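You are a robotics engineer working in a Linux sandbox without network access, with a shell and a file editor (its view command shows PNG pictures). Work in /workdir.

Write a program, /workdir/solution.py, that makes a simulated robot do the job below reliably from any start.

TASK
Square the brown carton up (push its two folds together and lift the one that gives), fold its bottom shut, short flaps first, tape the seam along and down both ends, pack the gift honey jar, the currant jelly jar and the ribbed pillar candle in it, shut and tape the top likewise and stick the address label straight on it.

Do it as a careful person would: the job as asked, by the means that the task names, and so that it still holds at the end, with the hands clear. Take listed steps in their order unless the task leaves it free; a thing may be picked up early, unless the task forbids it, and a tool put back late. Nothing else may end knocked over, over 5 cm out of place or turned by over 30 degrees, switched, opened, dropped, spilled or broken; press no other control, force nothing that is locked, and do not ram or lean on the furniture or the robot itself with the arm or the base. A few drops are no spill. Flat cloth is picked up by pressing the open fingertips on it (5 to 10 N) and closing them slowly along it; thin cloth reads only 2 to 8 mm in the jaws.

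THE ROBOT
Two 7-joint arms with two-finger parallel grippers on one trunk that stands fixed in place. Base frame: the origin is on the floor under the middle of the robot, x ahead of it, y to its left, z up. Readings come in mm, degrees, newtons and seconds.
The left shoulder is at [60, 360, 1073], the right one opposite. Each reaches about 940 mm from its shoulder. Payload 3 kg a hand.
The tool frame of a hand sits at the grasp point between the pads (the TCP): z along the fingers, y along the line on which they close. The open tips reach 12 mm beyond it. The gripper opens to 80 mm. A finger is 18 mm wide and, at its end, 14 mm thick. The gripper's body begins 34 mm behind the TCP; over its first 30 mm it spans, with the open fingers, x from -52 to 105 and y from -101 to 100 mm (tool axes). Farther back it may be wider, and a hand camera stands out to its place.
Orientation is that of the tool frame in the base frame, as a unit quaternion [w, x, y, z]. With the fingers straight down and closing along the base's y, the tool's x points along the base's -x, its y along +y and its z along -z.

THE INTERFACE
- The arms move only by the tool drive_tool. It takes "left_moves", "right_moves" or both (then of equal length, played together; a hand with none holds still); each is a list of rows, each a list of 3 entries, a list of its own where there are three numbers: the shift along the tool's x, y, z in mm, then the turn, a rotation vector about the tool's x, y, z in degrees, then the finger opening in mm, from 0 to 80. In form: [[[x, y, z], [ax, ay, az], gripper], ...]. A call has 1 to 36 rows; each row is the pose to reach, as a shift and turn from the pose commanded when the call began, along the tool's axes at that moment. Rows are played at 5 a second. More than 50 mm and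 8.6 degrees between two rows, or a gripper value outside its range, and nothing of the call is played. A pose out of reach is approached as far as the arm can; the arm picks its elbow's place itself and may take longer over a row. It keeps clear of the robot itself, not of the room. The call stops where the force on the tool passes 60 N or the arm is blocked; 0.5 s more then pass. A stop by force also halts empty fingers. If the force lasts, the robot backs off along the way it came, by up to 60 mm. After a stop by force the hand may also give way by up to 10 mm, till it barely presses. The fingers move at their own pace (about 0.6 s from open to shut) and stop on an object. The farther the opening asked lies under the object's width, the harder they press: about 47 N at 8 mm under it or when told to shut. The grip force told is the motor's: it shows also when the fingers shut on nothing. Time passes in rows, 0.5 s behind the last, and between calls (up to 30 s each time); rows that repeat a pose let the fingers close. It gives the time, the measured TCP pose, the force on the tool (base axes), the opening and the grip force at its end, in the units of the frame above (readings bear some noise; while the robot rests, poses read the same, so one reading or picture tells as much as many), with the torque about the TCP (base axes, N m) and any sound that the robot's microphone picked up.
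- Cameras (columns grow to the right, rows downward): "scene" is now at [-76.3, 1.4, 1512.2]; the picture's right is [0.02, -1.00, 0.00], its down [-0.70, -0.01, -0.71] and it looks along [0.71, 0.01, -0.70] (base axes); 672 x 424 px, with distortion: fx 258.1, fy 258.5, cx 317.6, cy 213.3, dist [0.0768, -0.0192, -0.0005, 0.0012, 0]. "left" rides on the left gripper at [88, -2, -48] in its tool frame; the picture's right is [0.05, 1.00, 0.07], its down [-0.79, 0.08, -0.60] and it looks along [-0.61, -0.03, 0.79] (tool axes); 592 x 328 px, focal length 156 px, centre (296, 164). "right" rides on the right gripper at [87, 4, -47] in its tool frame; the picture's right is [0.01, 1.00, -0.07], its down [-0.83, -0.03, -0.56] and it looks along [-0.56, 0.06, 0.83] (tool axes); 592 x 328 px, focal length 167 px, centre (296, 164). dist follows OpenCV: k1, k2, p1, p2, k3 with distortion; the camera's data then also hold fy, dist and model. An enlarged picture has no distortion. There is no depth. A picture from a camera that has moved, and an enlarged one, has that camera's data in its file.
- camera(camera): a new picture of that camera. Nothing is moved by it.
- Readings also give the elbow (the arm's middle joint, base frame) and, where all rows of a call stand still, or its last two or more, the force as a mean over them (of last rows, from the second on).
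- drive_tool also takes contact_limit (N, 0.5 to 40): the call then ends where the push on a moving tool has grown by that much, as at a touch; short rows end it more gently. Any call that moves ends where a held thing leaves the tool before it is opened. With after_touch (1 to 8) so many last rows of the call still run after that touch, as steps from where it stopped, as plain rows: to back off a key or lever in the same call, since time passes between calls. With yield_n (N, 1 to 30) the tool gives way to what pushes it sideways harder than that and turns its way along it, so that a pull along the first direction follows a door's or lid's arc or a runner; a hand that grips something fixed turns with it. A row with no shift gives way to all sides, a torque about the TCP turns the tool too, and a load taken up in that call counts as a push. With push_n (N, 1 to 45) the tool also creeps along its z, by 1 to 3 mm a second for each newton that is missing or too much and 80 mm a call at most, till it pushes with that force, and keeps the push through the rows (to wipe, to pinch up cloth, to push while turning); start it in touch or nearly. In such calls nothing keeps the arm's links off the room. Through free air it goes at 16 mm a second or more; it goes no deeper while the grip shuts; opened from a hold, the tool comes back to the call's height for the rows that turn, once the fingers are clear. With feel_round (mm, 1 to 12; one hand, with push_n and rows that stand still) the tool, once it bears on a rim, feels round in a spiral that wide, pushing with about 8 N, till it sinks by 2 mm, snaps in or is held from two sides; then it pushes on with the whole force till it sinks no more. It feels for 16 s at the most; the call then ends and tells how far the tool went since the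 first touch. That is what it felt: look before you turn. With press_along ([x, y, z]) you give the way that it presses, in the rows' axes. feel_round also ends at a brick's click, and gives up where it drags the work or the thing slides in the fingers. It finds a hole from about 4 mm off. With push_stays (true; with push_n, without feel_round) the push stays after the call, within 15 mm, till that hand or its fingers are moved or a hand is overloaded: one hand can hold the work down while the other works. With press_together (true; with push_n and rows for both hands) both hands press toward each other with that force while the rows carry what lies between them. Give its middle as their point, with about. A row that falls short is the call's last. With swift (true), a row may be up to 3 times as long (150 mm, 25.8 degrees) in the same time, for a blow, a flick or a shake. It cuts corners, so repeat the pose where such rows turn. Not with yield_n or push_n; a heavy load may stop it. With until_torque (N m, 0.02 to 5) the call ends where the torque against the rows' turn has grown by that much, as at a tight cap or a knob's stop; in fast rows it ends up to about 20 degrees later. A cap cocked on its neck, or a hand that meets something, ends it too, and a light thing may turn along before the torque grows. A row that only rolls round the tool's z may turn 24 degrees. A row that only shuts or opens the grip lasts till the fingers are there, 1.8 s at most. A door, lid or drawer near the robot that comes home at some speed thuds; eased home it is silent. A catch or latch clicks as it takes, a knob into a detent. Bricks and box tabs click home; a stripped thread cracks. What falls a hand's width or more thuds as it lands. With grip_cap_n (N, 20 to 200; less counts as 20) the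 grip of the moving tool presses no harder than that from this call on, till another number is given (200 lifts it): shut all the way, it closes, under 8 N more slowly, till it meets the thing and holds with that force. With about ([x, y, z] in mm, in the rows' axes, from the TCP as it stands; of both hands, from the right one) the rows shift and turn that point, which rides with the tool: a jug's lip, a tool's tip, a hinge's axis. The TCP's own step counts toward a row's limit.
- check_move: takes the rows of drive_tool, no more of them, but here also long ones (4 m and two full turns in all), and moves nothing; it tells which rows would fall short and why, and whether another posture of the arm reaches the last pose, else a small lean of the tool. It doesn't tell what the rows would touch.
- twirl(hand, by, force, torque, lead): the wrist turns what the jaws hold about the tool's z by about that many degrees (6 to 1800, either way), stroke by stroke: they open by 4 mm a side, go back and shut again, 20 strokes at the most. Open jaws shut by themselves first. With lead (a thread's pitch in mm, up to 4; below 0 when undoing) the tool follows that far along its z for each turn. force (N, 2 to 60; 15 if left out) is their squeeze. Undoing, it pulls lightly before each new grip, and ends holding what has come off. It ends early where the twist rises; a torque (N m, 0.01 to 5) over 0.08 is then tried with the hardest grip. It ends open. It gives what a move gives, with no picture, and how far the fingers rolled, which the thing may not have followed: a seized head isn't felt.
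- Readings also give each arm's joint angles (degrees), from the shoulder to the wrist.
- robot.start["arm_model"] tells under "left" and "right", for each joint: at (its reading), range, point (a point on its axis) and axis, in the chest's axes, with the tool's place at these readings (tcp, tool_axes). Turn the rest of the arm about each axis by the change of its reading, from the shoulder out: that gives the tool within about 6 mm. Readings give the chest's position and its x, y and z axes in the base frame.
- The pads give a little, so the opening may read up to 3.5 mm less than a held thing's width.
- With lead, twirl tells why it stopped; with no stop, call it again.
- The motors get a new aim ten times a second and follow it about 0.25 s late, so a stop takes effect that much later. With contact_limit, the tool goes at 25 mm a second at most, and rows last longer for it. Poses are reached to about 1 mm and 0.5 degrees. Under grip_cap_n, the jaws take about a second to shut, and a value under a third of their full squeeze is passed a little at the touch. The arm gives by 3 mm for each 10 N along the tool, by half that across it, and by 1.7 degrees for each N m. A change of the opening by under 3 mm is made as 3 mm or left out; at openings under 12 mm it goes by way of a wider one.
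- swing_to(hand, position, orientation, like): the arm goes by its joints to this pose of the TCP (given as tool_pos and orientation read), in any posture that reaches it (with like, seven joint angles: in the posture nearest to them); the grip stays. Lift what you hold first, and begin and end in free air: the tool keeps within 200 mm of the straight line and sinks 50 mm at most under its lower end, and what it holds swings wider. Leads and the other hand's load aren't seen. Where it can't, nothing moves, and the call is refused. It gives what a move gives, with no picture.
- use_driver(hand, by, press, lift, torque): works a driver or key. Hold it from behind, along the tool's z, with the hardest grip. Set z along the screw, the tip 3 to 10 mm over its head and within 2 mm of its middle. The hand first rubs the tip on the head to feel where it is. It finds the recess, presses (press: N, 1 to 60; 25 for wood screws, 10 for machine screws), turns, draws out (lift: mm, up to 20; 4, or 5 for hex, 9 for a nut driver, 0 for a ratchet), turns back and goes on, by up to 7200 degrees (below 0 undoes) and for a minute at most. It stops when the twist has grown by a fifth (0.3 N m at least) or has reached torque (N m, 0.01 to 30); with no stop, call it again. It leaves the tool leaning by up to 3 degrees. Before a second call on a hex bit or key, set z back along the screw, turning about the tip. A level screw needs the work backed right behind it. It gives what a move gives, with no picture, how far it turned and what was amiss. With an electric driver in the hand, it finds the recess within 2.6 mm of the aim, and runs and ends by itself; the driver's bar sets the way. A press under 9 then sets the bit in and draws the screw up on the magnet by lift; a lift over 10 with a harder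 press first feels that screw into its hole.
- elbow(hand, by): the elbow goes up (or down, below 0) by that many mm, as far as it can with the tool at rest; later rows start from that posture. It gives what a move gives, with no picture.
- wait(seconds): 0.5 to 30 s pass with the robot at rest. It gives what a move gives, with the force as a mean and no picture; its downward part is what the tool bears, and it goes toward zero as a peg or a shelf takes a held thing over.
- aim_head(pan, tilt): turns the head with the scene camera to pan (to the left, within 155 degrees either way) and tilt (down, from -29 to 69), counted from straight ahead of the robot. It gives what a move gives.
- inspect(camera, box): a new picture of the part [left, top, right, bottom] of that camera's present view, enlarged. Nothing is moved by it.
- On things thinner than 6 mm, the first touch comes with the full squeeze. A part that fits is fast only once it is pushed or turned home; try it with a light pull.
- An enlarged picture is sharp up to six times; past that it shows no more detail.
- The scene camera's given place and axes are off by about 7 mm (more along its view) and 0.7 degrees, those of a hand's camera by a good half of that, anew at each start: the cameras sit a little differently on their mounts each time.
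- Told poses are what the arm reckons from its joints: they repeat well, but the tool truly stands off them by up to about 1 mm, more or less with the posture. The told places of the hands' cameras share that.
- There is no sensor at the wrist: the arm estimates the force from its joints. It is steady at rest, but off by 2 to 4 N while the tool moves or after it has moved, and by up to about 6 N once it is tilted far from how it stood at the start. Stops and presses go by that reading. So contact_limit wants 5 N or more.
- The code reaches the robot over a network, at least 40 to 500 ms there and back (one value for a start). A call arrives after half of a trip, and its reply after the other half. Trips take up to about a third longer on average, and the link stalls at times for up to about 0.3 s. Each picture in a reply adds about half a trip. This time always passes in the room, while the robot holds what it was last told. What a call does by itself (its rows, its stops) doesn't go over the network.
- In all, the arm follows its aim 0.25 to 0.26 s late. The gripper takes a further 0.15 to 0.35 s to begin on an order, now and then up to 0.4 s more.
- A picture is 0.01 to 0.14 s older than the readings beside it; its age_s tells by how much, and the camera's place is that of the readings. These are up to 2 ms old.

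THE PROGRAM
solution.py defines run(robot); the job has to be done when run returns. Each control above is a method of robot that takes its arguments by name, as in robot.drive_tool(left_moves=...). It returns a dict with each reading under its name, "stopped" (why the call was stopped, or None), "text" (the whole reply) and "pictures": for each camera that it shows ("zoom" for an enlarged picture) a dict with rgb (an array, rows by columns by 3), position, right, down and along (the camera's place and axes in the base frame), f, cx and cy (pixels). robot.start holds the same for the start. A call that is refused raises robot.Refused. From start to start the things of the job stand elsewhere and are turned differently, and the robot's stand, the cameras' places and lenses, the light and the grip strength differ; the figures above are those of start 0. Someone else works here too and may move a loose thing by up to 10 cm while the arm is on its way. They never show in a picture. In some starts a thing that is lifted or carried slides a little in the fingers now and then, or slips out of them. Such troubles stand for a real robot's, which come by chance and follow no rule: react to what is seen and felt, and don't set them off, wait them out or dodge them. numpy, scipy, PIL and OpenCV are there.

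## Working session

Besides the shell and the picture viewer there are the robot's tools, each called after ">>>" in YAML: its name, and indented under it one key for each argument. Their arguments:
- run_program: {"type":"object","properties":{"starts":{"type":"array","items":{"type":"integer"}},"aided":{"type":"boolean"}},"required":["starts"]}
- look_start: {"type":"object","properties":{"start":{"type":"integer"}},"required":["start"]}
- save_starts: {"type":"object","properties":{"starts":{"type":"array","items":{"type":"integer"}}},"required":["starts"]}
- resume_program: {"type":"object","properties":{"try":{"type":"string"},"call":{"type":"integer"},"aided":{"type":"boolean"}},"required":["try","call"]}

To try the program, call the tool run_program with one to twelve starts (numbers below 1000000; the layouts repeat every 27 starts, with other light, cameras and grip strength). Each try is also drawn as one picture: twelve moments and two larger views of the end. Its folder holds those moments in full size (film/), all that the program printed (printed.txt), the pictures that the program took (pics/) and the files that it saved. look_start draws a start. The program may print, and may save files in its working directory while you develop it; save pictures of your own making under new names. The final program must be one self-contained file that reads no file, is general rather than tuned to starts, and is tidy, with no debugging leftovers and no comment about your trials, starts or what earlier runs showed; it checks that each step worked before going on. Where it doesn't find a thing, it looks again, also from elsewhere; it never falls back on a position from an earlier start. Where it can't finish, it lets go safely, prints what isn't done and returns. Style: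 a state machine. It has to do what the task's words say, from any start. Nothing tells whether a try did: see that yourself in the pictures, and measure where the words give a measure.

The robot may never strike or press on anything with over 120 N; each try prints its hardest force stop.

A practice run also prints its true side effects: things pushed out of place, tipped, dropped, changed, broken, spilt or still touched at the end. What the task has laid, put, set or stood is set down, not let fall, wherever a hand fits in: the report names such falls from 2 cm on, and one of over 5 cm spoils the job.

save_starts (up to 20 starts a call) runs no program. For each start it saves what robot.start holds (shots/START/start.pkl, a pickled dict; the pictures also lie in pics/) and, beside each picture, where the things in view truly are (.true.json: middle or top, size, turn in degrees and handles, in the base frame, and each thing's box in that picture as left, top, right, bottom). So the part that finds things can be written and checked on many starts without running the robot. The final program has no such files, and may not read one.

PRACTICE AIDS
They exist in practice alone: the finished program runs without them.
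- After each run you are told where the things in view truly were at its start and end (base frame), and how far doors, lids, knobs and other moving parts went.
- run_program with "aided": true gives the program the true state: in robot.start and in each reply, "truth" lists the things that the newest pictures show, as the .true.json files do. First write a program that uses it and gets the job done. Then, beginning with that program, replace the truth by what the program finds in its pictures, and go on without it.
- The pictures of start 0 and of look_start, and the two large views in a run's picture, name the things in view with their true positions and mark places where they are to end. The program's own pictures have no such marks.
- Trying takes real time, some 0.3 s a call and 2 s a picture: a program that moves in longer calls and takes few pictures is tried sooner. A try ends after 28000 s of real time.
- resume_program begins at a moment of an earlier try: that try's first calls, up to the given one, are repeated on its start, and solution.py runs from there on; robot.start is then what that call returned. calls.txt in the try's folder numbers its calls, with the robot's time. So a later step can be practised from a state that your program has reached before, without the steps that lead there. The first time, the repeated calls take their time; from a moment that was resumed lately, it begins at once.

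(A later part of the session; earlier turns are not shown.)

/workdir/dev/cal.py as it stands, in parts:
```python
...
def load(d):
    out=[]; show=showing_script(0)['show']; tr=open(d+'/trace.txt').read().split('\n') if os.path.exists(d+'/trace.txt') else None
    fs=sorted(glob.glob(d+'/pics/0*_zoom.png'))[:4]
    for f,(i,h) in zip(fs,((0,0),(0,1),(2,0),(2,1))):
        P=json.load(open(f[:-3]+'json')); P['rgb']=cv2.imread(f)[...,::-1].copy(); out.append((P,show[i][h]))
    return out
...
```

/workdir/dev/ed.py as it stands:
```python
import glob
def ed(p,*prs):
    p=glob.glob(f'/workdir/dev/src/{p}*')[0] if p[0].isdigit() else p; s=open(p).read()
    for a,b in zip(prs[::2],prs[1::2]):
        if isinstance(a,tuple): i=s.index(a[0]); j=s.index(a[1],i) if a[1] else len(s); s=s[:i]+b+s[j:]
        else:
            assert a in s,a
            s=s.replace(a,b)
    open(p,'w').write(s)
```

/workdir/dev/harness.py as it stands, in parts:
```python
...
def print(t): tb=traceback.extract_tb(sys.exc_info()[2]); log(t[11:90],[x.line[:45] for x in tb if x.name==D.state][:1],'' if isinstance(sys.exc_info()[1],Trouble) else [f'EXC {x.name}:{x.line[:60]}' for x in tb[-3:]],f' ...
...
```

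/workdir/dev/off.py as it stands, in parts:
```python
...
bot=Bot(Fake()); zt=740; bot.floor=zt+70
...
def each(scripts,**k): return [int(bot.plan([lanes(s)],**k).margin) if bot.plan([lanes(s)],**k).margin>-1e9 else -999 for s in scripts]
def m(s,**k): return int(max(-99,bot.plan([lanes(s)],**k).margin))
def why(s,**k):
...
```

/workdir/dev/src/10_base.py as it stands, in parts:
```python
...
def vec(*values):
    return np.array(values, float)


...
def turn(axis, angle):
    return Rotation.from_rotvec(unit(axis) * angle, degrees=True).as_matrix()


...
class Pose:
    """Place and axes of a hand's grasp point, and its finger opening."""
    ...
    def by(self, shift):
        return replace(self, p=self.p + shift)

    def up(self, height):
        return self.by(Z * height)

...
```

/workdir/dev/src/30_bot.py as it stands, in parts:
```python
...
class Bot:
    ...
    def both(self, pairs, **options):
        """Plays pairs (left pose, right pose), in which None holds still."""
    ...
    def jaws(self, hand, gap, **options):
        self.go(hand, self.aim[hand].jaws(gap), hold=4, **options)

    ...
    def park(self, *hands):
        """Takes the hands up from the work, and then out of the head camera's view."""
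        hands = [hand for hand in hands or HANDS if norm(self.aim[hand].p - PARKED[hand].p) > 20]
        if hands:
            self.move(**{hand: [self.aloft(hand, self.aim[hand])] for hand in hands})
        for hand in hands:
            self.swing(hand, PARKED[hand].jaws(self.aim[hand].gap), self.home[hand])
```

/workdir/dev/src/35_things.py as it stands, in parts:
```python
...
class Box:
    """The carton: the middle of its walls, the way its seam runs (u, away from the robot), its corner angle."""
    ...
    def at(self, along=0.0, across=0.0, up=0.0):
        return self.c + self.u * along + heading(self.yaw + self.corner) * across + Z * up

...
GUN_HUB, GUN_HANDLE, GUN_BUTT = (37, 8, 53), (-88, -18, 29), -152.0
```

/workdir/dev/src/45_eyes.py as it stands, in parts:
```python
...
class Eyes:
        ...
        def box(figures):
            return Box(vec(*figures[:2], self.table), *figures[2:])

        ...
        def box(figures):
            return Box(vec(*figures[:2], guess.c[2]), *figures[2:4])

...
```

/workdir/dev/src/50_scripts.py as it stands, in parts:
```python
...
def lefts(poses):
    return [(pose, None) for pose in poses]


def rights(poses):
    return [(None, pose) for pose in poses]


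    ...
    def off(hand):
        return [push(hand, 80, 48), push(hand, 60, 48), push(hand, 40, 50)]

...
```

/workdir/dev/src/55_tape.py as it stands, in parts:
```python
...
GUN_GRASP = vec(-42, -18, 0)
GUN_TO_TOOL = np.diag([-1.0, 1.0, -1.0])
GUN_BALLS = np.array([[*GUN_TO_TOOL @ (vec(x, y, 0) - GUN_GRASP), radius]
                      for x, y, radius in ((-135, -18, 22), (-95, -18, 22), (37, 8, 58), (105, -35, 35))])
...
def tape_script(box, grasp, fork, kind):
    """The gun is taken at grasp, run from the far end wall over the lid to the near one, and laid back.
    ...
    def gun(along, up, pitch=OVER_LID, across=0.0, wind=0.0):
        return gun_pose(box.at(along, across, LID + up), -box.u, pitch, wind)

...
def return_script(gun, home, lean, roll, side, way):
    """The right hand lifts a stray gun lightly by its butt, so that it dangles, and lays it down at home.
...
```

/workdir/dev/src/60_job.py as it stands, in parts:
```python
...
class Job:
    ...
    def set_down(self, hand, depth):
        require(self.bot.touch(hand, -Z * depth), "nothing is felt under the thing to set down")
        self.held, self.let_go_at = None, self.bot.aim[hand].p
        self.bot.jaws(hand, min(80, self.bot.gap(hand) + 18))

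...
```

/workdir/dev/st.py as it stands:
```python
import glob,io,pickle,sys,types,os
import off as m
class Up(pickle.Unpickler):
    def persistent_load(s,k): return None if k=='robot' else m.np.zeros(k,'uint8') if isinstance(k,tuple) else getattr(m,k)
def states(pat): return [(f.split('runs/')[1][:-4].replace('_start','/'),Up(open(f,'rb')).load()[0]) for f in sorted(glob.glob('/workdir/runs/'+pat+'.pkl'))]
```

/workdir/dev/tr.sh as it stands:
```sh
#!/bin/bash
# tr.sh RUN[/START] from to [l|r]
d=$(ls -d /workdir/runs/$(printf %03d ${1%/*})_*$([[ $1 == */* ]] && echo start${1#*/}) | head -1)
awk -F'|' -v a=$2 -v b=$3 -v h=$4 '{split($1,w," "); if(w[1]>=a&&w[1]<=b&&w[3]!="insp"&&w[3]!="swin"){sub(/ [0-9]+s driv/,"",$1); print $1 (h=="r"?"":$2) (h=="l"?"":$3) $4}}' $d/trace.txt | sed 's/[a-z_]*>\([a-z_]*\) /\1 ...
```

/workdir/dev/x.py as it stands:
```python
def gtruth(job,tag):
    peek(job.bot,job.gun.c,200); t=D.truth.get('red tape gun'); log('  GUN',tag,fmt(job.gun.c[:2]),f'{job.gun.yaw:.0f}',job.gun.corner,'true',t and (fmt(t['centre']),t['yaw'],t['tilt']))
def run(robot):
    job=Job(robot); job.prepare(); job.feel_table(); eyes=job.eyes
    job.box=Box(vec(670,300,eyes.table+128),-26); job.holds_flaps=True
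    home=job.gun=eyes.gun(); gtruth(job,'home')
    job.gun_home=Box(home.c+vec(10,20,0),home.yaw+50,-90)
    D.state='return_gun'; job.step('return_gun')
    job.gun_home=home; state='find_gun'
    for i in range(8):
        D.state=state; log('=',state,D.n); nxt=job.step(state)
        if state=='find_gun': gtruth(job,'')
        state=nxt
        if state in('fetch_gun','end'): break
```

>>> run_program:
  starts: [2,8,13,4]
  aided: true

```text
start 2: the program ran to its end; ended at 160 s after 69 calls; force stops 0; side effects: none; picture: runs/088_start2/film.png
truly, at the start (base frame, mm): brown carton middle [696.0, -253.0, 751.0], turned -98.0 degrees; gift honey jar middle [735.0, -83.0, 784.0], turned 71.0 degrees; brown carton inside top [654.0, -247.0, 833.0], turned -98.0 degrees; currant jelly jar middle [754.0, 133.0, 784.0], turned 48.0 degrees; ribbed pillar candle middle [701.0, 3.0, 779.0], turned 50.0 degrees; address label middle [849.0, 11.0, 825.0], turned -117.0 degrees; parcel string ball middle [737.0, 223.0, 779.0], turned -70.0 degrees; brown carton back bottom flap middle [585.0, -399.0, 761.0], turned to 0.0 degrees (shut 90.0, open 0.0); brown carton front bottom flap middle [608.0, -240.0, 751.0], turned to 0.0 degrees (shut 90.0, open 0.0); label feeder middle [872.0, -1.0, 787.0], turned -117.0 degrees; brown carton back wall middle [673.0, -411.0, 761.0], turned to 178.0 degrees (shut 90.0, open 0.0); brown carton left bottom flap middle [616.0, -211.0, 758.0], turned to 0.0 degrees (shut 90.0, open 0.0); brown carton left wall middle [700.0, -223.0, 758.0], turned to 2.0 degrees (shut 90.0, open 0.0); brown carton back top flap middle [761.0, -424.0, 761.0], turned to 0.0 degrees (shut 90.0, open 0.0); brown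 carton front top flap middle [784.0, -266.0, 751.0], turned to 0.0 degrees (shut 90.0, open 0.0); brown carton left top flap middle [784.0, -236.0, 758.0], turned to 0.0 degrees (shut 90.0, open 0.0)
truly, at the end (base frame, mm): brown carton middle [655.0, -206.0, 751.0], turned -75.0 degrees; gift honey jar middle [724.0, -50.0, 784.0], turned 73.0 degrees; brown carton inside top [614.0, -217.0, 833.0], turned -75.0 degrees; currant jelly jar middle [754.0, 133.0, 784.0], turned 48.0 degrees; ribbed pillar candle middle [701.0, 3.0, 779.0], turned 50.0 degrees; address label middle [849.0, 11.0, 825.0], turned -117.0 degrees
truly, parts that move: brown carton back bottom flap turns from 90 (shut) to 0 (open) degrees: 0 at the start, 0 to 0 on the way, 0 at the end; brown carton front bottom flap turns from 90 (shut) to 0 (open) degrees: 0 at the start, 0 to 0 on the way, -0 at the end; brown carton back wall turns from 90 (shut) to 0 (open) degrees: 178 at the start, 178 to 178 on the way, 178 at the end; brown carton left bottom flap turns from 90 (shut) to 0 (open) degrees: 0 at the start, 0 to 0 on the way, 0 at the end; brown carton left wall turns from 90 (shut) to 0 (open) degrees: 2 at the start, 2 to 2 on the way, 2 at the end; brown carton back top flap turns from 90 (shut) to 0 (open) degrees: 0 at the start, 0 to 0.3 on the way, 0.3 at the end; brown carton front top flap turns from 90 (shut) to 0 (open) degrees: 0 at the start, 0 to 0 on the way, 0 at the end; brown carton left top flap turns from 90 (shut) to 0 (open) degrees: 0 at the start, 0 to 0 on the way, 0 at the end

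start 8: the program ran to its end; ended at 147 s after 67 calls; force stops 0; side effects: none; picture: runs/088_start8/film.png
truly, at the start (base frame, mm): gift honey jar middle [812.0, 178.0, 784.0], turned 29.0 degrees; brown carton inside top [691.0, -146.0, 832.0], turned -109.0 degrees; currant jelly jar middle [626.0, 36.0, 784.0], turned -145.0 degrees; ribbed pillar candle middle [718.0, 15.0, 779.0], turned 138.0 degrees; address label middle [864.0, 39.0, 824.0], turned -96.0 degrees; brown carton back bottom flap middle [594.0, -281.0, 760.0], turned to 0.0 degrees (shut 90.0, open 0.0); parcel string ball middle [877.0, 343.0, 779.0], turned -80.0 degrees; brown carton right bottom flap middle [587.0, -311.0, 753.0], turned to -0.0 degrees (shut 90.0, open 0.0); brown carton front bottom flap middle [646.0, -130.0, 750.0], turned to 0.0 degrees (shut 90.0, open 0.0); brown carton back wall middle [678.0, -310.0, 760.0], turned to 178.0 degrees (shut 90.0, open 0.0); brown carton left bottom flap middle [660.0, -103.0, 757.0], turned to 0.0 degrees (shut 90.0, open 0.0); label feeder middle [889.0, 37.0, 786.0], turned -96.0 degrees; brown carton left wall middle [740.0, -131.0, 757.0], turned to 2.0 degrees (shut 90.0, open 0.0)
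truly, at the end (base frame, mm): gift honey jar middle [812.0, 178.0, 784.0], turned 29.0 degrees; brown carton inside top [669.0, -133.0, 832.0], turned -94.0 degrees; currant jelly jar middle [626.0, 36.0, 784.0], turned -145.0 degrees; ribbed pillar candle middle [718.0, 15.0, 779.0], turned 138.0 degrees; address label middle [864.0, 39.0, 824.0], turned -96.0 degrees
truly, parts that move: brown carton back bottom flap turns from 90 (shut) to 0 (open) degrees: 0 at the start, 0 to 0 on the way, 0 at the end; brown carton right bottom flap turns from 90 (shut) to 0 (open) degrees: -0 at the start, -0 to -0 on the way, -0 at the end; brown carton front bottom flap turns from 90 (shut) to 0 (open) degrees: 0 at the start, 0 to 0 on the way, 0 at the end; brown carton back wall turns from 90 (shut) to 0 (open) degrees: 178 at the start, 178 to 178 on the way, 178 at the end; brown carton left bottom flap turns from 90 (shut) to 0 (open) degrees: 0 at the start, 0 to 0 on the way, 0 at the end; brown carton left wall turns from 90 (shut) to 0 (open) degrees: 2 at the start, 2 to 2 on the way, 2 at the end; brown carton back top flap turns from 90 (shut) to 0 (open) degrees: 0 at the start, 0 to 0 on the way, 0 at the end; brown carton left top flap turns from 90 (shut) to 0 (open) degrees: 0 at the start, 0 to 0 on the way, 0 at the end

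start 13: the program ran to its end; ended at 53 s after 35 calls; force stops 0; side effects: none; picture: runs/088_start13/film.png
truly, at the start (base frame, mm): gift honey jar middle [698.0, 105.0, 773.0], turned 61.0 degrees; brown carton inside top [683.0, -311.0, 821.0], turned -97.0 degrees; currant jelly jar middle [591.0, 45.0, 773.0], turned -144.0 degrees; ribbed pillar candle middle [569.0, -91.0, 768.0], turned -152.0 degrees; address label middle [782.0, -66.0, 813.0], turned -80.0 degrees; brown carton back bottom flap middle [616.0, -464.0, 749.0], turned to 0.0 degrees (shut 90.0, open 0.0); brown carton right bottom flap middle [616.0, -494.0, 742.0], turned to -0.0 degrees (shut 90.0, open 0.0); brown carton front bottom flap middle [636.0, -305.0, 740.0], turned to 0.0 degrees (shut 90.0, open 0.0); brown carton back wall middle [704.0, -475.0, 749.0], turned to 178.0 degrees (shut 90.0, open 0.0); brown carton left bottom flap middle [644.0, -276.0, 746.0], turned to 0.0 degrees (shut 90.0, open 0.0); brown carton left wall middle [728.0, -286.0, 746.0], turned to 2.0 degrees (shut 90.0, open 0.0); brown carton back top flap middle [793.0, -486.0, 749.0], turned to 0.0 degrees (shut 90.0, open 0.0)
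truly, at the end (base frame, mm): gift honey jar middle [698.0, 105.0, 773.0], turned 61.0 degrees; brown carton inside top [683.0, -311.0, 821.0], turned -97.0 degrees; currant jelly jar middle [591.0, 45.0, 773.0], turned -144.0 degrees; ribbed pillar candle middle [569.0, -91.0, 768.0], turned -152.0 degrees; address label middle [782.0, -66.0, 813.0], turned -80.0 degrees
truly, parts that move: brown carton back bottom flap turns from 90 (shut) to 0 (open) degrees: 0 at the start, 0 to 0 on the way, 0 at the end; brown carton right bottom flap turns from 90 (shut) to 0 (open) degrees: -0 at the start, -0 to -0 on the way, -0 at the end; brown carton front bottom flap turns from 90 (shut) to 0 (open) degrees: 0 at the start, 0 to 0 on the way, 0 at the end; brown carton back wall turns from 90 (shut) to 0 (open) degrees: 178 at the start, 178 to 178 on the way, 178 at the end; brown carton left bottom flap turns from 90 (shut) to 0 (open) degrees: 0 at the start, 0 to 0 on the way, 0 at the end; brown carton left wall turns from 90 (shut) to 0 (open) degrees: 2 at the start, 2 to 2 on the way, 2 at the end; brown carton back top flap turns from 90 (shut) to 0 (open) degrees: 0 at the start, 0 to 0 on the way, 0 at the end; brown carton left top flap turns from 90 (shut) to 0 (open) degrees: 0 at the start, 0 to 0 on the way, 0 at the end

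start 4: the program ran to its end; ended at 164 s after 77 calls; force stops 0; side effects: none; picture: runs/088_start4/film.png
truly, at the start (base frame, mm): brown carton middle [705.0, -210.0, 742.0], turned -73.0 degrees; gift honey jar middle [625.0, 153.0, 775.0], turned -2.0 degrees; brown carton inside top [665.0, -223.0, 823.0], turned -73.0 degrees; currant jelly jar middle [647.0, 36.0, 775.0], turned -65.0 degrees; ribbed pillar candle middle [747.0, 155.0, 770.0], turned -5.0 degrees; address label middle [799.0, 15.0, 815.0], turned -82.0 degrees; brown carton left bottom flap middle [615.0, -207.0, 748.0], turned to 0.0 degrees (shut 90.0, open 0.0); brown carton front bottom flap middle [620.0, -237.0, 742.0], turned to 0.0 degrees (shut 90.0, open 0.0); brown carton left wall middle [696.0, -181.0, 748.0], turned to 2.0 degrees (shut 90.0, open 0.0); parcel string ball middle [755.0, 330.0, 770.0], turned -30.0 degrees; brown carton back bottom flap middle [668.0, -389.0, 751.0], turned to 0.0 degrees (shut 90.0, open 0.0); brown carton back wall middle [753.0, -363.0, 751.0], turned to 178.0 degrees (shut 90.0, open 0.0); label feeder middle [825.0, 19.0, 777.0], turned -82.0 degrees; brown carton left top flap middle [777.0, -156.0, 748.0], turned to 0.0 degrees (shut 90.0, open 0.0); brown carton front top flap middle [790.0, -184.0, 742.0], turned to 0.0 degrees (shut 90.0, open 0.0); brown carton back top flap middle [838.0, -336.0, 751.0], turned to 0.0 degrees (shut 90.0, open 0.0)
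truly, at the end (base frame, mm): brown carton middle [683.0, -203.0, 742.0], turned -61.0 degrees; gift honey jar middle [625.0, 153.0, 775.0], turned -2.0 degrees; brown carton inside top [646.0, -223.0, 823.0], turned -61.0 degrees; currant jelly jar middle [647.0, 36.0, 775.0], turned -65.0 degrees; ribbed pillar candle middle [747.0, 155.0, 770.0], turned -5.0 degrees; address label middle [799.0, 15.0, 815.0], turned -82.0 degrees
truly, parts that move: brown carton left bottom flap turns from 90 (shut) to 0 (open) degrees: 0 at the start, 0 to 0 on the way, 0 at the end; brown carton front bottom flap turns from 90 (shut) to 0 (open) degrees: 0 at the start, 0 to 0 on the way, 0 at the end; brown carton left wall turns from 90 (shut) to 0 (open) degrees: 2 at the start, 2 to 2 on the way, 2 at the end; brown carton back bottom flap turns from 90 (shut) to 0 (open) degrees: 0 at the start, 0 to 0 on the way, 0 at the end; brown carton back wall turns from 90 (shut) to 0 (open) degrees: 178 at the start, 178 to 178 on the way, 178 at the end; brown carton left top flap turns from 90 (shut) to 0 (open) degrees: 0 at the start, 0 to 0 on the way, 0 at the end; brown carton front top flap turns from 90 (shut) to 0 (open) degrees: 0 at the start, 0 to 0 on the way, 0 at the end; brown carton back top flap turns from 90 (shut) to 0 (open) degrees: 0 at the start, 0 to 0 on the way, 0 at the end
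```

```bash
cd /workdir/dev && for s in 2 8 13 4; do echo "--$s"; grep -v cal ../runs/088_start$s/log.txt | cut -c1-220; done
```

```text
--2
  GUN home 747,-642 7 90.0 true None
= find_gun 43
  GUN  758,-603 58 -90 true None
= return_gun 47
return_gun: nothing is felt under the thing to set down ['self.set_down("right", 30)']  @58
= find_gun 65
  GUN  764,-640 4 90.0 true None
--8
  GUN home 719,-589 -6 90.0 true None
= find_gun 44
  GUN  734,-557 39 -90 true None
= return_gun 48
= find_gun 63
  GUN  734,-589 -7 90.0 true None
--13
  GUN home 736,-683 27 90.0 true None
   plan 0/4 margin -40
   plan 0/4 margin -40
   plan 0/4 margin -40
   plan 0/4 margin -67
   plan 2/4 margin -67
   plan 2/4 margin -67
   plan 0/4 margin -67
   plan 2/4 margin -67
   plan 0/4 margin -66
   plan 0/4 margin -66
return_gun: the arms cannot reach the work ['script = bot.begin(scripts, ["left"])']  @29
= find_gun 31
  GUN  736,-683 27 90.0 true None
--4
  GUN home 824,-557 -8 90.0 true None
= find_gun 43
  GUN  841,-525 38 -90 true None
= return_gun 47
return_gun: a hand met something in its way ['bot.gently(script["reach"], 10)']  @51
= find_gun 55
  GUN  837,-521 37 -90 true None
= return_gun 59
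= find_gun 73
  GUN  842,-566 -9 90.0 true None
```

View /workdir/runs/088_start2/film.png

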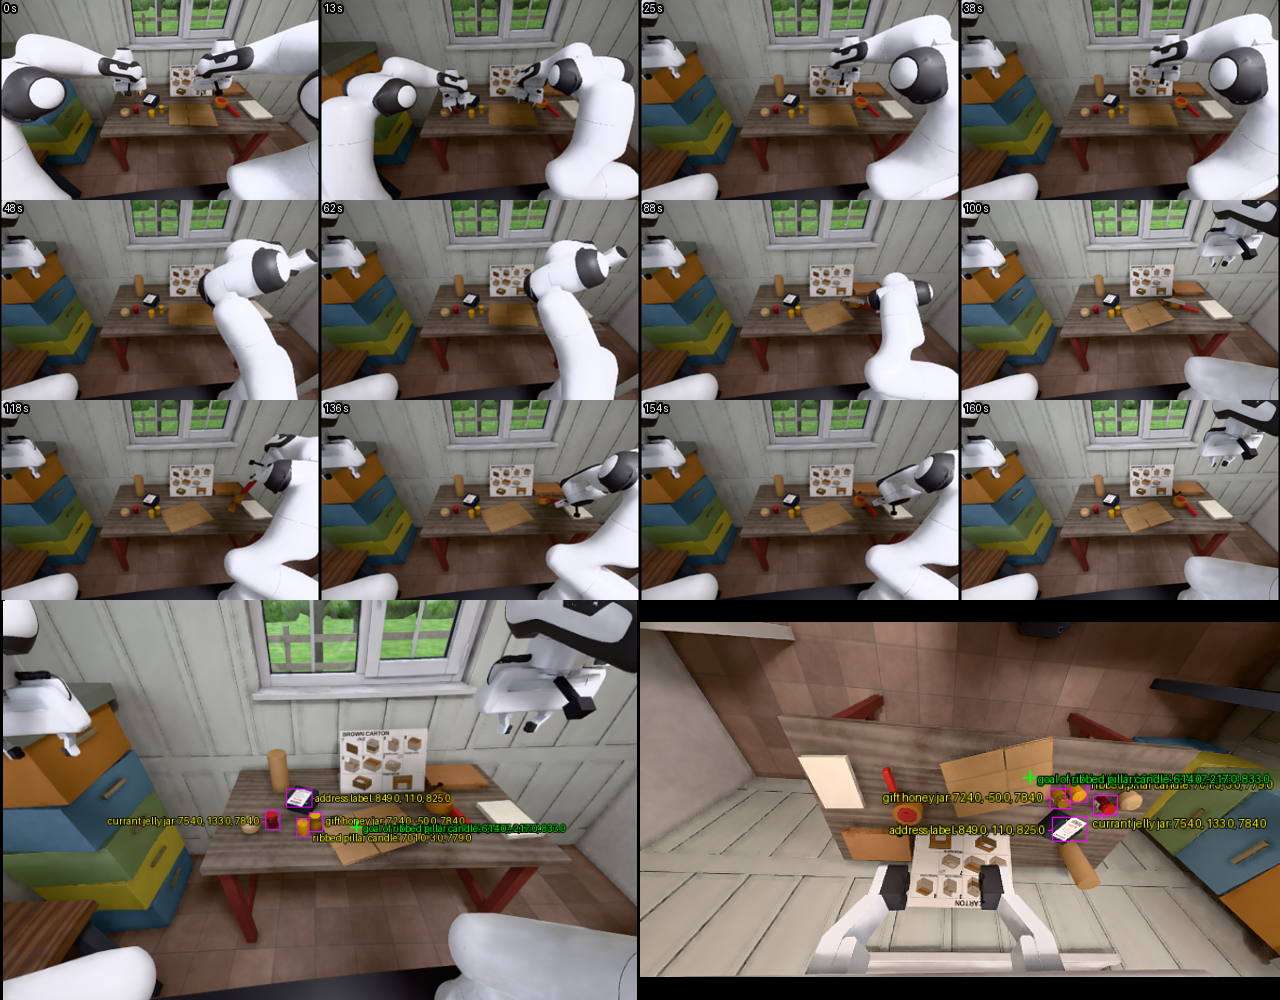

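```bash
cd /workdir/dev && ./tr.sh 88/2 48 66 r | cut -c1-170; ./tr.sh 88/4 48 52 r | cut -c1-170; ./tr.sh 88/4 60 72 r | cut -c1-170;  ./tr.sh 88/8 52 62 r | cut -c1-170
```

```text
48 return_gun>swing left r* 400,-450,1300 F1,0,0 T0,0.2,-0.2 g50.1/0 
50 return_gun approach r* 660,-725,821 F1,1,0 T-0.3,0.3,-0.1 g50.1/0 
51 gently reach r* 673,-705,781 F0,-1,2 T-0.2,0.2,-0.1 g50.1/0 
52 jaws r* 673,-705,781 F0,-1,1 T-0.2,0.2,-0.2 g22.0/20 
53 return_gun lift r* 673,-705,1071 F1,1,-5 T-0.1,0.3,-0.1 g22.0/20 
54 return_gun carry r* 778,-657,1102 F1,1,-4 T-0.4,0.2,-0.1 g21.8/20 
55 return_gun carry r* 778,-657,1102 F1,1,-5 T-0.4,0.2,-0.1 g21.8/20 
56 return_gun lay r* 595,-678,898 F0,1,0 T-0.4,0.2,0 g22.4/20 
57 return_gun lay r* 619,-674,793 F-1,2,-1 T-0.4,-0.1,-0.1 g22.0/20 
58 return_gun>touch r* 619,-675,765 F0,1,1 T-0.4,0,0.1 g22.0/21 
59 144s wait back_off r 619,-675,765 F2,1,2 T-0.4,0,0.1 g22.0/20 
60 put_back r* 619,-674,793 F1,1,-3 T-0.3,0.3,-0.4 g22.0/20 
61 back_off>put_back>touch r* 619,-675,765 F0,1,1 T-0.3,0.3,0.1 g22.0/20 TOUCH
62 back_off>put_back>jaws r* 619,-675,765 F0,1,0 T-0.2,0,-0.1 g40/0 
63 back_off r* 618,-675,894 F1,0,-1 T0,0.1,-0.2 g40/0 
64 park r* 565,-645,1079 F1,0,-2 T0,0.1,0 g40/0 
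48 return_gun>swing left r* 400,-450,1300 F2,2,-2 T-0.1,0.2,0.1 g50/0 
50 return_gun approach r* 706,-606,808 F-1,3,-2 T-0.1,-0.1,0 g50/0 
51 gently reach r* 717,-598,788 F-1,3,-3 T-0.1,-0.1,-0.1 g50/0 TOUCH
52 104s wait back_off r 717,-597,788 F-1,2,-1 T-0.1,-0.2,-0.1 g50/0 
61 return_gun approach r* 702,-602,809 F0,2,-2 T-0.1,0.1,0 g50/0 
62 gently reach r* 720,-587,771 F0,3,-2 T-0.2,-0.1,0 g50/0 
63 jaws r* 720,-588,771 F-3,3,-2 T-0.2,-0.2,-0.2 g21.8/17 
64 return_gun lift r* 721,-587,1061 F0,4,-6 T-0.2,0.1,-0.1 g21.8/17 
65 return_gun carry r* 850,-580,1090 F0,0,-6 T0.1,0.1,0.2 g21.8/17 
66 return_gun carry r* 850,-580,1090 F-1,2,-6 T-0.1,0.1,0 g21.8/17 
67 return_gun lay r* 667,-555,889 F0,2,0 T-0.4,0,0.1 g21.8/18 
68 return_gun lay r* 691,-558,783 F-2,0,-2 T-0.1,-0.2,0.2 g21.8/17 
69 return_gun>touch r* 691,-558,777 F0,3,-3 T-0.4,-0.1,-0.1 g21.8/17 TOUCH
70 return_gun>jaws r* 690,-558,777 F-1,2,-1 T-0.1,0,0.2 g40/0 
71 return_gun leave r* 651,-551,862 F0,1,-3 T-0.1,0.1,0.1 g40/0 
72 park r* 610,-538,1069 F-1,4,-2 T-0.3,0,0.1 g40/0 
52 gently reach r* 620,-626,781 F2,-1,-2 T0.1,0,-0.1 g50.2/0 
53 jaws r* 620,-626,781 F2,0,-2 T0.1,-0.1,0 g22.1/20 
54 return_gun lift r* 620,-626,1070 F2,0,-5 T0,0,-0.2 g22.1/20 
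55 return_gun carry r* 744,-610,1100 F0,-1,-6 T-0.1,0,-0.3 g22.1/19 
56 return_gun carry r* 745,-610,1100 F0,0,-5 T-0.2,0,-0.3 g22.1/20 
57 return_gun lay r* 562,-591,898 F-1,1,-3 T-0.3,-0.4,-0.3 g22.1/20 
58 return_gun lay r* 586,-594,793 F1,0,-3 T-0.1,-0.3,-0.2 g22.1/19 
59 return_gun>touch r* 586,-594,769 F1,-1,-2 T-0.2,-0.1,-0.2 g22.1/20 TOUCH
60 return_gun>jaws r* 586,-594,768 F0,-1,-2 T0.1,-0.2,-0.3 g39.9/0 
61 return_gun leave r* 545,-589,872 F0,-1,-1 T0.3,-0.1,-0.1 g39.9/0 
62 park r* 544,-588,1079 F0,1,-3 T0,-0.2,-0.4 g39.9/0 
```

```bash
cd /workdir/dev && grep -H "met some\|nothing is felt\|does not find\|not felt" ../runs/08[4-7]_*/log.txt | sed 's#../runs/##; s#/log.txt##' | cut -c1-170; grep -c TOUCH ../runs/087_*/trace.txt | sed 's#../runs/##; s#/trace.txt##' | tr '\n' ' '; grep TOUCH ../runs/087_start4/trace.txt | cut -c1-200
```

```text
084_start1:tape: the gun's roller does not find the end wall ['run.descend()']  @375
084_start1:tape: the gun's roller does not find the end wall ['run.descend()']  @453
084_start1:tape: the gun's roller does not find the end wall ['run.descend()']  @630
084_start13:spread: a hand met something in its way ['bot.gently(script["bend right"])']  @165
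084_start13:hold_shut: a hand met something in its way ['bot.gently(script["fork"])']  @179
084_start17:tape: the gun's roller does not find the end wall ['run.descend()']  @277
084_start17:tape: the gun's roller does not find the end wall ['run.descend()']  @357
084_start4:tape: the gun's roller does not find the end wall ['run.descend()']  @268
084_start6:tape: the gun's roller does not find the end wall ['run.descend()']  @289
084_start6:tape: the gun's roller does not find the end wall ['run.descend()']  @363
084_start6:tape: the gun's roller does not find the end wall ['run.descend()']  @437
086_start3:pack: a hand met something in its way ['self.carry(good, place, scripts)']  @419
087_start10:pack: a hand met something in its way ['self.move_aside(waiting[0], self.carton_balls']  @349
087_start10:pack: a hand met something in its way ['self.move_aside(waiting[0], self.carton_balls']  @365
087_start10:pack: a hand met something in its way ['self.move_aside(waiting[0], self.carton_balls']  @392
087_start11:pack: a hand met something in its way ['self.move_aside(waiting[0], self.carton_balls']  @352
087_start11:pack: a hand met something in its way ['self.move_aside(waiting[0], self.carton_balls']  @368
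087_start11:pack: a hand met something in its way ['self.move_aside(waiting[0], self.carton_balls']  @384
087_start13:pack: a hand met something in its way ['self.move_aside(waiting[0], self.carton_balls']  @390
087_start13:pack: a hand met something in its way ['self.move_aside(waiting[0], self.carton_balls']  @406
087_start13:pack: a hand met something in its way ['self.move_aside(waiting[0], self.carton_balls']  @422
087_start4:pack: a hand met something in its way ['self.move_aside(waiting[0], self.carton_balls']  @535
087_start4:pack: a hand met something in its way ['self.move_aside(waiting[0], self.carton_balls']  @551
087_start4:pack: a hand met something in its way ['self.move_aside(waiting[0], self.carton_balls']  @567
087_start9:pack: a hand met something in its way ['self.move_aside(waiting[0], self.carton_balls']  @322
087_start9:pack: a hand met something in its way ['self.move_aside(waiting[0], self.carton_balls']  @338
087_start0:2 087_start10:12 087_start11:12 087_start12:6 087_start13:13 087_start2:19 087_start3:11 087_start4:19 087_start5:5 087_start6:16 087_start7:20 087_start9:10 20 30s driv feel_table>touch  | l 400,450,1300 F-1,0,0 T0.2,-0.3,-0.1 g79.9/0 | r* 719,-285,765 F0,3,1 T-0.2,0.1,0.1 g79.9/0 |  TOUCH
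43 64s driv >move_aside>carry>set_down>touch  | l* 576,221,807 F-1,0,0 T-0.1,-0.3,0 g43.3/24 | r 400,-450,1300 F0,2,-2 T-0.1,-0.1,0.1 g79.9/0 |  TOUCH
71 102s driv >move_aside>carry>set_down>touch  | l* 568,317,805 F-1,0,-1 T0,-0.2,-0.1 g43.7/25 | r 400,-450,1300 F0,1,-2 T-0.2,0.1,0.2 g79.9/0 |  TOUCH
119 185s driv square crease | l 538,87,954 F0,2,0 T-0.1,0,-0.1 g40/0 | r* 638,-114,868 F2,2,1 T-0.2,0.2,0.1 g79.9/0 |  TOUCH
170 316s driv fold_short>crease_between_walls crease first | l 574,-111,983 F-2,2,2 T0.3,-0.2,0.1 g3.3/23 | r* 781,-208,938 F2,0,3 T-0.2,0.5,0.2 g79.9/0 |  TOUCH
226 457s driv tape>land>feel>touch  | l 603,-110,934 F-1,1,7 T0.1,-0.1,0 g36.3/1 | r* 721,-220,1124 F4,7,-6 T0.2,0.1,0.1 g21.8/61 |  TOUCH
240 482s driv tape>land>feel>touch  | l 603,-112,932 F-3,1,5 T0.2,-0.3,-0.1 g36.3/0 | r* 786,-186,1145 F4,5,-6 T0.2,0.2,0.2 g21.8/61 |  TOUCH
264 536s driv back_off>put_back>set_down>touch  | l 689,-84,934 F-1,2,3 T-0.1,-0.1,0.1 g50.3/0 | r* 778,-572,768 F1,1,-3 T-0.1,0.3,0.1 g21.8/61 |  TOUCH
295 626s driv tape>land>feel>touch  | l 606,-112,932 F-1,-1,2 T0.5,-0.2,0 g35.1/0 | r* 722,-224,1118 F4,4,-1 T0.3,0.2,0.2 g21.8/61 |  TOUCH
309 652s driv tape>land>feel>touch  | l 607,-113,932 F-1,0,2 T0.2,-0.1,0 g35.1/0 | r* 789,-185,1117 F4,6,-1 T0.1,0.3,0.3 g21.8/61 | heard: rip TOUCH
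334 709s driv back_off>put_back>set_down>touch  | l 690,-86,934 F-2,2,5 T0,-0.1,0.1 g50.3/0 | r* 779,-571,767 F1,1,-3 T-0.1,0.2,0.1 g21.8/62 |  TOUCH
365 800s driv tape>land>feel>touch  | l 608,-111,932 F-2,1,3 T0,-0.2,-0.1 g35.1/0 | r* 722,-224,1118 F4,6,-2 T0.2,0.3,0.2 g21.8/61 |  TOUCH
379 826s driv tape>land>feel>touch  | l 607,-112,932 F-1,2,3 T-0.1,-0.3,0 g35.1/0 | r* 789,-187,1118 F5,6,-1 T0.1,0.2,0.3 g21.8/61 |  TOUCH
401 872s driv tape>descend>feel>touch  | l 690,-86,934 F-2,2,4 T0.1,0,-0.1 g50.3/0 | r* 401,-24,954 F4,3,-7 T0.3,0.3,0.1 g21.8/61 | heard: rip TOUCH
418 907s driv tape>set_down>touch  | l 693,-87,934 F-1,2,3 T-0.2,-0.1,0.1 g50.3/0 | r* 779,-568,767 F0,2,-3 T-0.1,0.4,0.1 g21.8/61 |  TOUCH
519 1190s driv pack>carry>set_down>touch  | l* 631,-137,813 F-1,1,-1 T0.1,-0.3,0 g42.9/25 | r 400,-450,1300 F0,2,-1 T-0.2,0.1,0.1 g59.6/0 |  TOUCH
535 1215s driv pack>move_aside>carry>gently reach | l* 630,-138,866 F-1,0,2 T0,0,0 g68.1/0 | r 400,-450,1300 F-1,1,-1 T-0.1,-0.1,0.1 g59.6/0 |  TOUCH
551 1240s driv pack>move_aside>carry>gently reach | l* 638,-135,867 F-2,0,3 T0.3,0.2,0 g66.2/0 | r 400,-450,1300 F2,3,0 T-0.2,0.3,0.1 g79.5/0 |  TOUCH
567 1266s driv pack>move_aside>carry>gently reach | l* 636,-136,867 F-1,0,3 T0.1,0.1,0 g68.1/0 | r 400,-450,1300 F2,4,-3 T-0.4,0.2,0 g79.5/0 |  TOUCH
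```

```bash
cd /workdir/dev && rm x.py && cat > e1.py <<'EOF'
from ed import ed
ed('55', '''(GUN_BUTT + 10, 60),
               (GUN_BUTT + 22, 12)]]''', '''(GUN_BUTT, 60),
               (GUN_BUTT + 7, -1)]]''',
 "grasp.by(-grasp.R[:, 2] * 45).jaws(50)", "grasp.by(-grasp.R[:, 2] * 45).jaws(66)",
 '"reach": rights([grasp.jaws(50)])', '"reach": rights([grasp.jaws(66)])',
 '"lay": rights([grasp.up(15)])}', '"lay": rights([grasp.by(Z * 15 + grasp.R[:, 0] * 7)])}')
ed('60', '''        bot.both(script["lay"], step=10, hold=2)
        self.set_down("right", 30)
        bot.both(script["leave"], step=20)
        bot.park("right")''', '''        bot.both(script["lay"], step=10, hold=2)
        self.held = None
        bot.jaws("right", 40)
        bot.both(script["leave"], step=20)
        bot.park("right")''')
EOF
python e1.py; cat > t8.py <<'EOF'
from st import *
import off
from off import *
for n,j in states('08[67]*/st_*_tape'):
    off.bot=j.bot; gun=j.gun
    pj=[x for x in states(n.split('/st')[0].replace('/','_start')+'/st_*_fetch_gun') if x[0]<n][-1][1]; off.bot=pj.bot
    grasp = Pose(gun.at(*GUN_GRASP[:2], 28), turn(Z, gun.yaw) @ GUN_TO_TOOL, 0)
    sc=[tape_script(j.box, grasp, pj.bot.aim["left"], kind) for kind in (0, 1, -1)]
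    k=dict(staying=["left"], loads={"right": GUN_BALLS})
    e=each(sc,**k); r=max(m({"stay": lefts([pj.bot.aim["left"]]),**return_script(Box(vec(750,-500,gun.c[2]),30,-90),gun,32,0,s,w)},staying=['left']) for s in (0,1) for w in (0,1))
    print(n[:16],j.box.c[:2],int(j.box.yaw),gun.c[:2],int(gun.yaw),'ret',r,e,why(sc[int(np.argmax(e))],**k) if max(e)<8 else '')
EOF
python t8.py
```

```text
Traceback (most recent call last):
  File "/workdir/dev/t8.py", line 5, in <module>
    off.bot=j.bot; gun=j.gun
                       ^^^^^
AttributeError: 'Job' object has no attribute 'gun'. Did you mean: 'run'?
```

```bash
cd /workdir/dev && cat src/58_room.py | sed -n 1,110p | grep -n "gun\|spot" ; sed -i 's/gun=j.gun$/g=j.taping["reach"][0][1]; yw=azimuth(-g.R[:,0]); gun=Box(g.p-turn(Z,yw)@vec(*GUN_GRASP[:2],28),yw)/' t8.py; python t8.py
```

```text
47:    """Finds room for the work between the table's edge, the label's feeder and the tape gun."""
49:    def __init__(self, edge, label, gun):
54:        self.fixtures = np.array(feeder + [[*gun.at(along, across, 54), radius] for along, across, radius in parts])
55:        self.spot, self.work_balls = self._work_spot()
60:    def _work_spot(self):
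086/0/st_0191_ta [ 676. -155.] -23 [ 798. -632.] -17 ret 22 [9, 9, 9] 
086/0/st_0255_ch [ 676. -155.] -23 [ 798. -632.] -17 ret 22 [9, 9, 9] 
086/1/st_0217_ta [ 674. -148.] -25 [ 703. -648.] -41 ret 22 [12, 12, 12] 
086/1/st_0287_ch [ 674. -148.] -25 [ 703. -648.] -41 ret 22 [12, 12, 12] 
086/1/st_0481_ta [ 663. -153.] -30 [ 715. -657.] -43 ret 22 [13, 13, 13] 
086/1/st_0551_ch [ 663. -153.] -30 [ 715. -657.] -43 ret 22 [13, 13, 13] 
086/13/st_0253_t [ 663. -185.] -26 [ 736. -683.] 27 ret 22 [7, 7, 7] 7 | left 24 (j4 34 @change2; trunk 24 @approach1) | right 7 (j4 7 @finish4; trunk 66 @back0) | apart 60 @start2 l7/end- hh 56
086/14/st_0184_t [ 685. -192.] -24 [ 769. -715.] -2 ret 22 [11, 11, 11] 
086/14/st_0253_c [ 685. -192.] -24 [ 769. -715.] -2 ret 22 [11, 11, 11] 
086/14/st_0515_t [ 676. -194.] -29 [ 780. -712.] -3 ret 22 [13, 13, 13] 
086/14/st_0584_c [ 676. -194.] -29 [ 780. -712.] -3 ret 22 [13, 13, 13] 
086/17/st_0220_t [ 704. -135.] -24 [ 813. -474.] 37 ret 20 [19, 19, 19] 
086/17/st_0286_c [ 704. -135.] -24 [ 813. -474.] 37 ret 20 [19, 19, 19] 
086/17/st_0515_t [ 693. -157.] -23 [ 815. -474.] 38 ret 20 [18, 18, 18] 
086/17/st_0583_c [ 693. -157.] -23 [ 815. -474.] 38 ret 20 [18, 18, 18] 
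086/3/st_0223_ta [ 672. -146.] -26 [ 755. -692.] -41 ret 22 [11, 11, 11] 
086/3/st_0292_ch [ 672. -146.] -26 [ 755. -692.] -41 ret 22 [11, 11, 11] 
087/10/st_0194_t [ 685. -144.] -26 [ 785. -496.] -15 ret 22 [11, 11, 11] 
087/10/st_0262_c [ 685. -144.] -26 [ 785. -496.] -15 ret 22 [11, 11, 11] 
087/11/st_0200_t [ 686. -150.] -21 [ 839. -499.] 18 ret 20 [11, 11, 11] 
087/11/st_0266_c [ 686. -150.] -21 [ 839. -499.] 18 ret 20 [11, 11, 11] 
087/12/st_0184_t [ 663. -162.] -25 [ 719. -656.] -52 ret 22 [9, 9, 9] 
087/13/st_0239_t [ 664. -184.] -26 [ 736. -684.] 27 ret 22 [7, 7, 7] 8 | left 24 (j4 33 @change2; trunk 24 @approach1) | right 8 (j4 8 @finish4; trunk 66 @back0) | apart 59 @start2 l7/end- hh 55
087/13/st_0305_c [ 664. -184.] -26 [ 736. -684.] 27 ret 22 [7, 7, 7] 8 | left 24 (j4 33 @change2; trunk 24 @approach1) | right 8 (j4 8 @finish4; trunk 66 @back0) | apart 59 @start2 l7/end- hh 55
087/2/st_0216_ta [ 669. -145.] -22 [ 746. -641.] 7 ret 22 [9, 9, 9] 
087/2/st_0284_ch [ 669. -145.] -22 [ 746. -641.] 7 ret 22 [9, 9, 9] 
087/2/st_0463_ta [ 661. -151.] -29 [ 766. -636.] 4 ret 22 [15, 15, 15] 
087/2/st_0533_ch [ 661. -151.] -29 [ 766. -636.] 4 ret 22 [15, 15, 15] 
087/3/st_0203_ta [ 668. -142.] -26 [ 755. -693.] -41 ret 22 [10, 10, 10] 
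087/3/st_0272_ch [ 668. -142.] -26 [ 755. -693.] -41 ret 22 [10, 10, 10] 
087/4/st_0220_ta [ 684. -140.] -23 [ 823. -557.] -8 ret 22 [12, 12, 12] 
087/4/st_0289_ta [ 685. -141.] -23 [ 824. -559.] -9 ret 22 [15, 15, 15] 
087/4/st_0359_ta [ 685. -143.] -23 [ 824. -558.] -10 ret 22 [15, 15, 15] 
087/4/st_0423_ch [ 685. -143.] -23 [ 824. -558.] -10 ret 22 [15, 15, 15] 
087/6/st_0236_ta [ 678. -182.] -25 [ 736. -745.] 3 ret 22 [8, 8, 8] 
087/6/st_0302_ch [ 678. -182.] -25 [ 736. -745.] 3 ret 22 [8, 8, 8] 
087/6/st_0507_ta [ 670. -178.] -28 [ 739. -743.] 0 ret 22 [15, 15, 15] 
087/6/st_0573_ch [ 670. -178.] -28 [ 739. -743.] 0 ret 22 [15, 15, 15] 
087/7/st_0222_ta [ 672. -139.] -26 [ 715. -586.] 37 ret 22 [8, 8, 8] 
087/7/st_0288_ch [ 672. -139.] -26 [ 715. -586.] 37 ret 22 [8, 8, 8] 
087/7/st_0467_ta [ 662. -154.] -28 [ 716. -586.] 35 ret 22 [14, 16, 16] 
087/7/st_0532_ch [ 662. -154.] -28 [ 716. -586.] 35 ret 22 [14, 16, 16] 
087/9/st_0171_ta [ 703. -150.] -22 [ 790. -438.] 5 ret 22 [18, 18, 18] 
087/9/st_0236_ch [ 703. -150.] -22 [ 790. -438.] 5 ret 22 [18, 18, 18] 
```

```bash
cd /workdir/dev && python b.py && cp -r src bak/src_089
```

```text
ok
```

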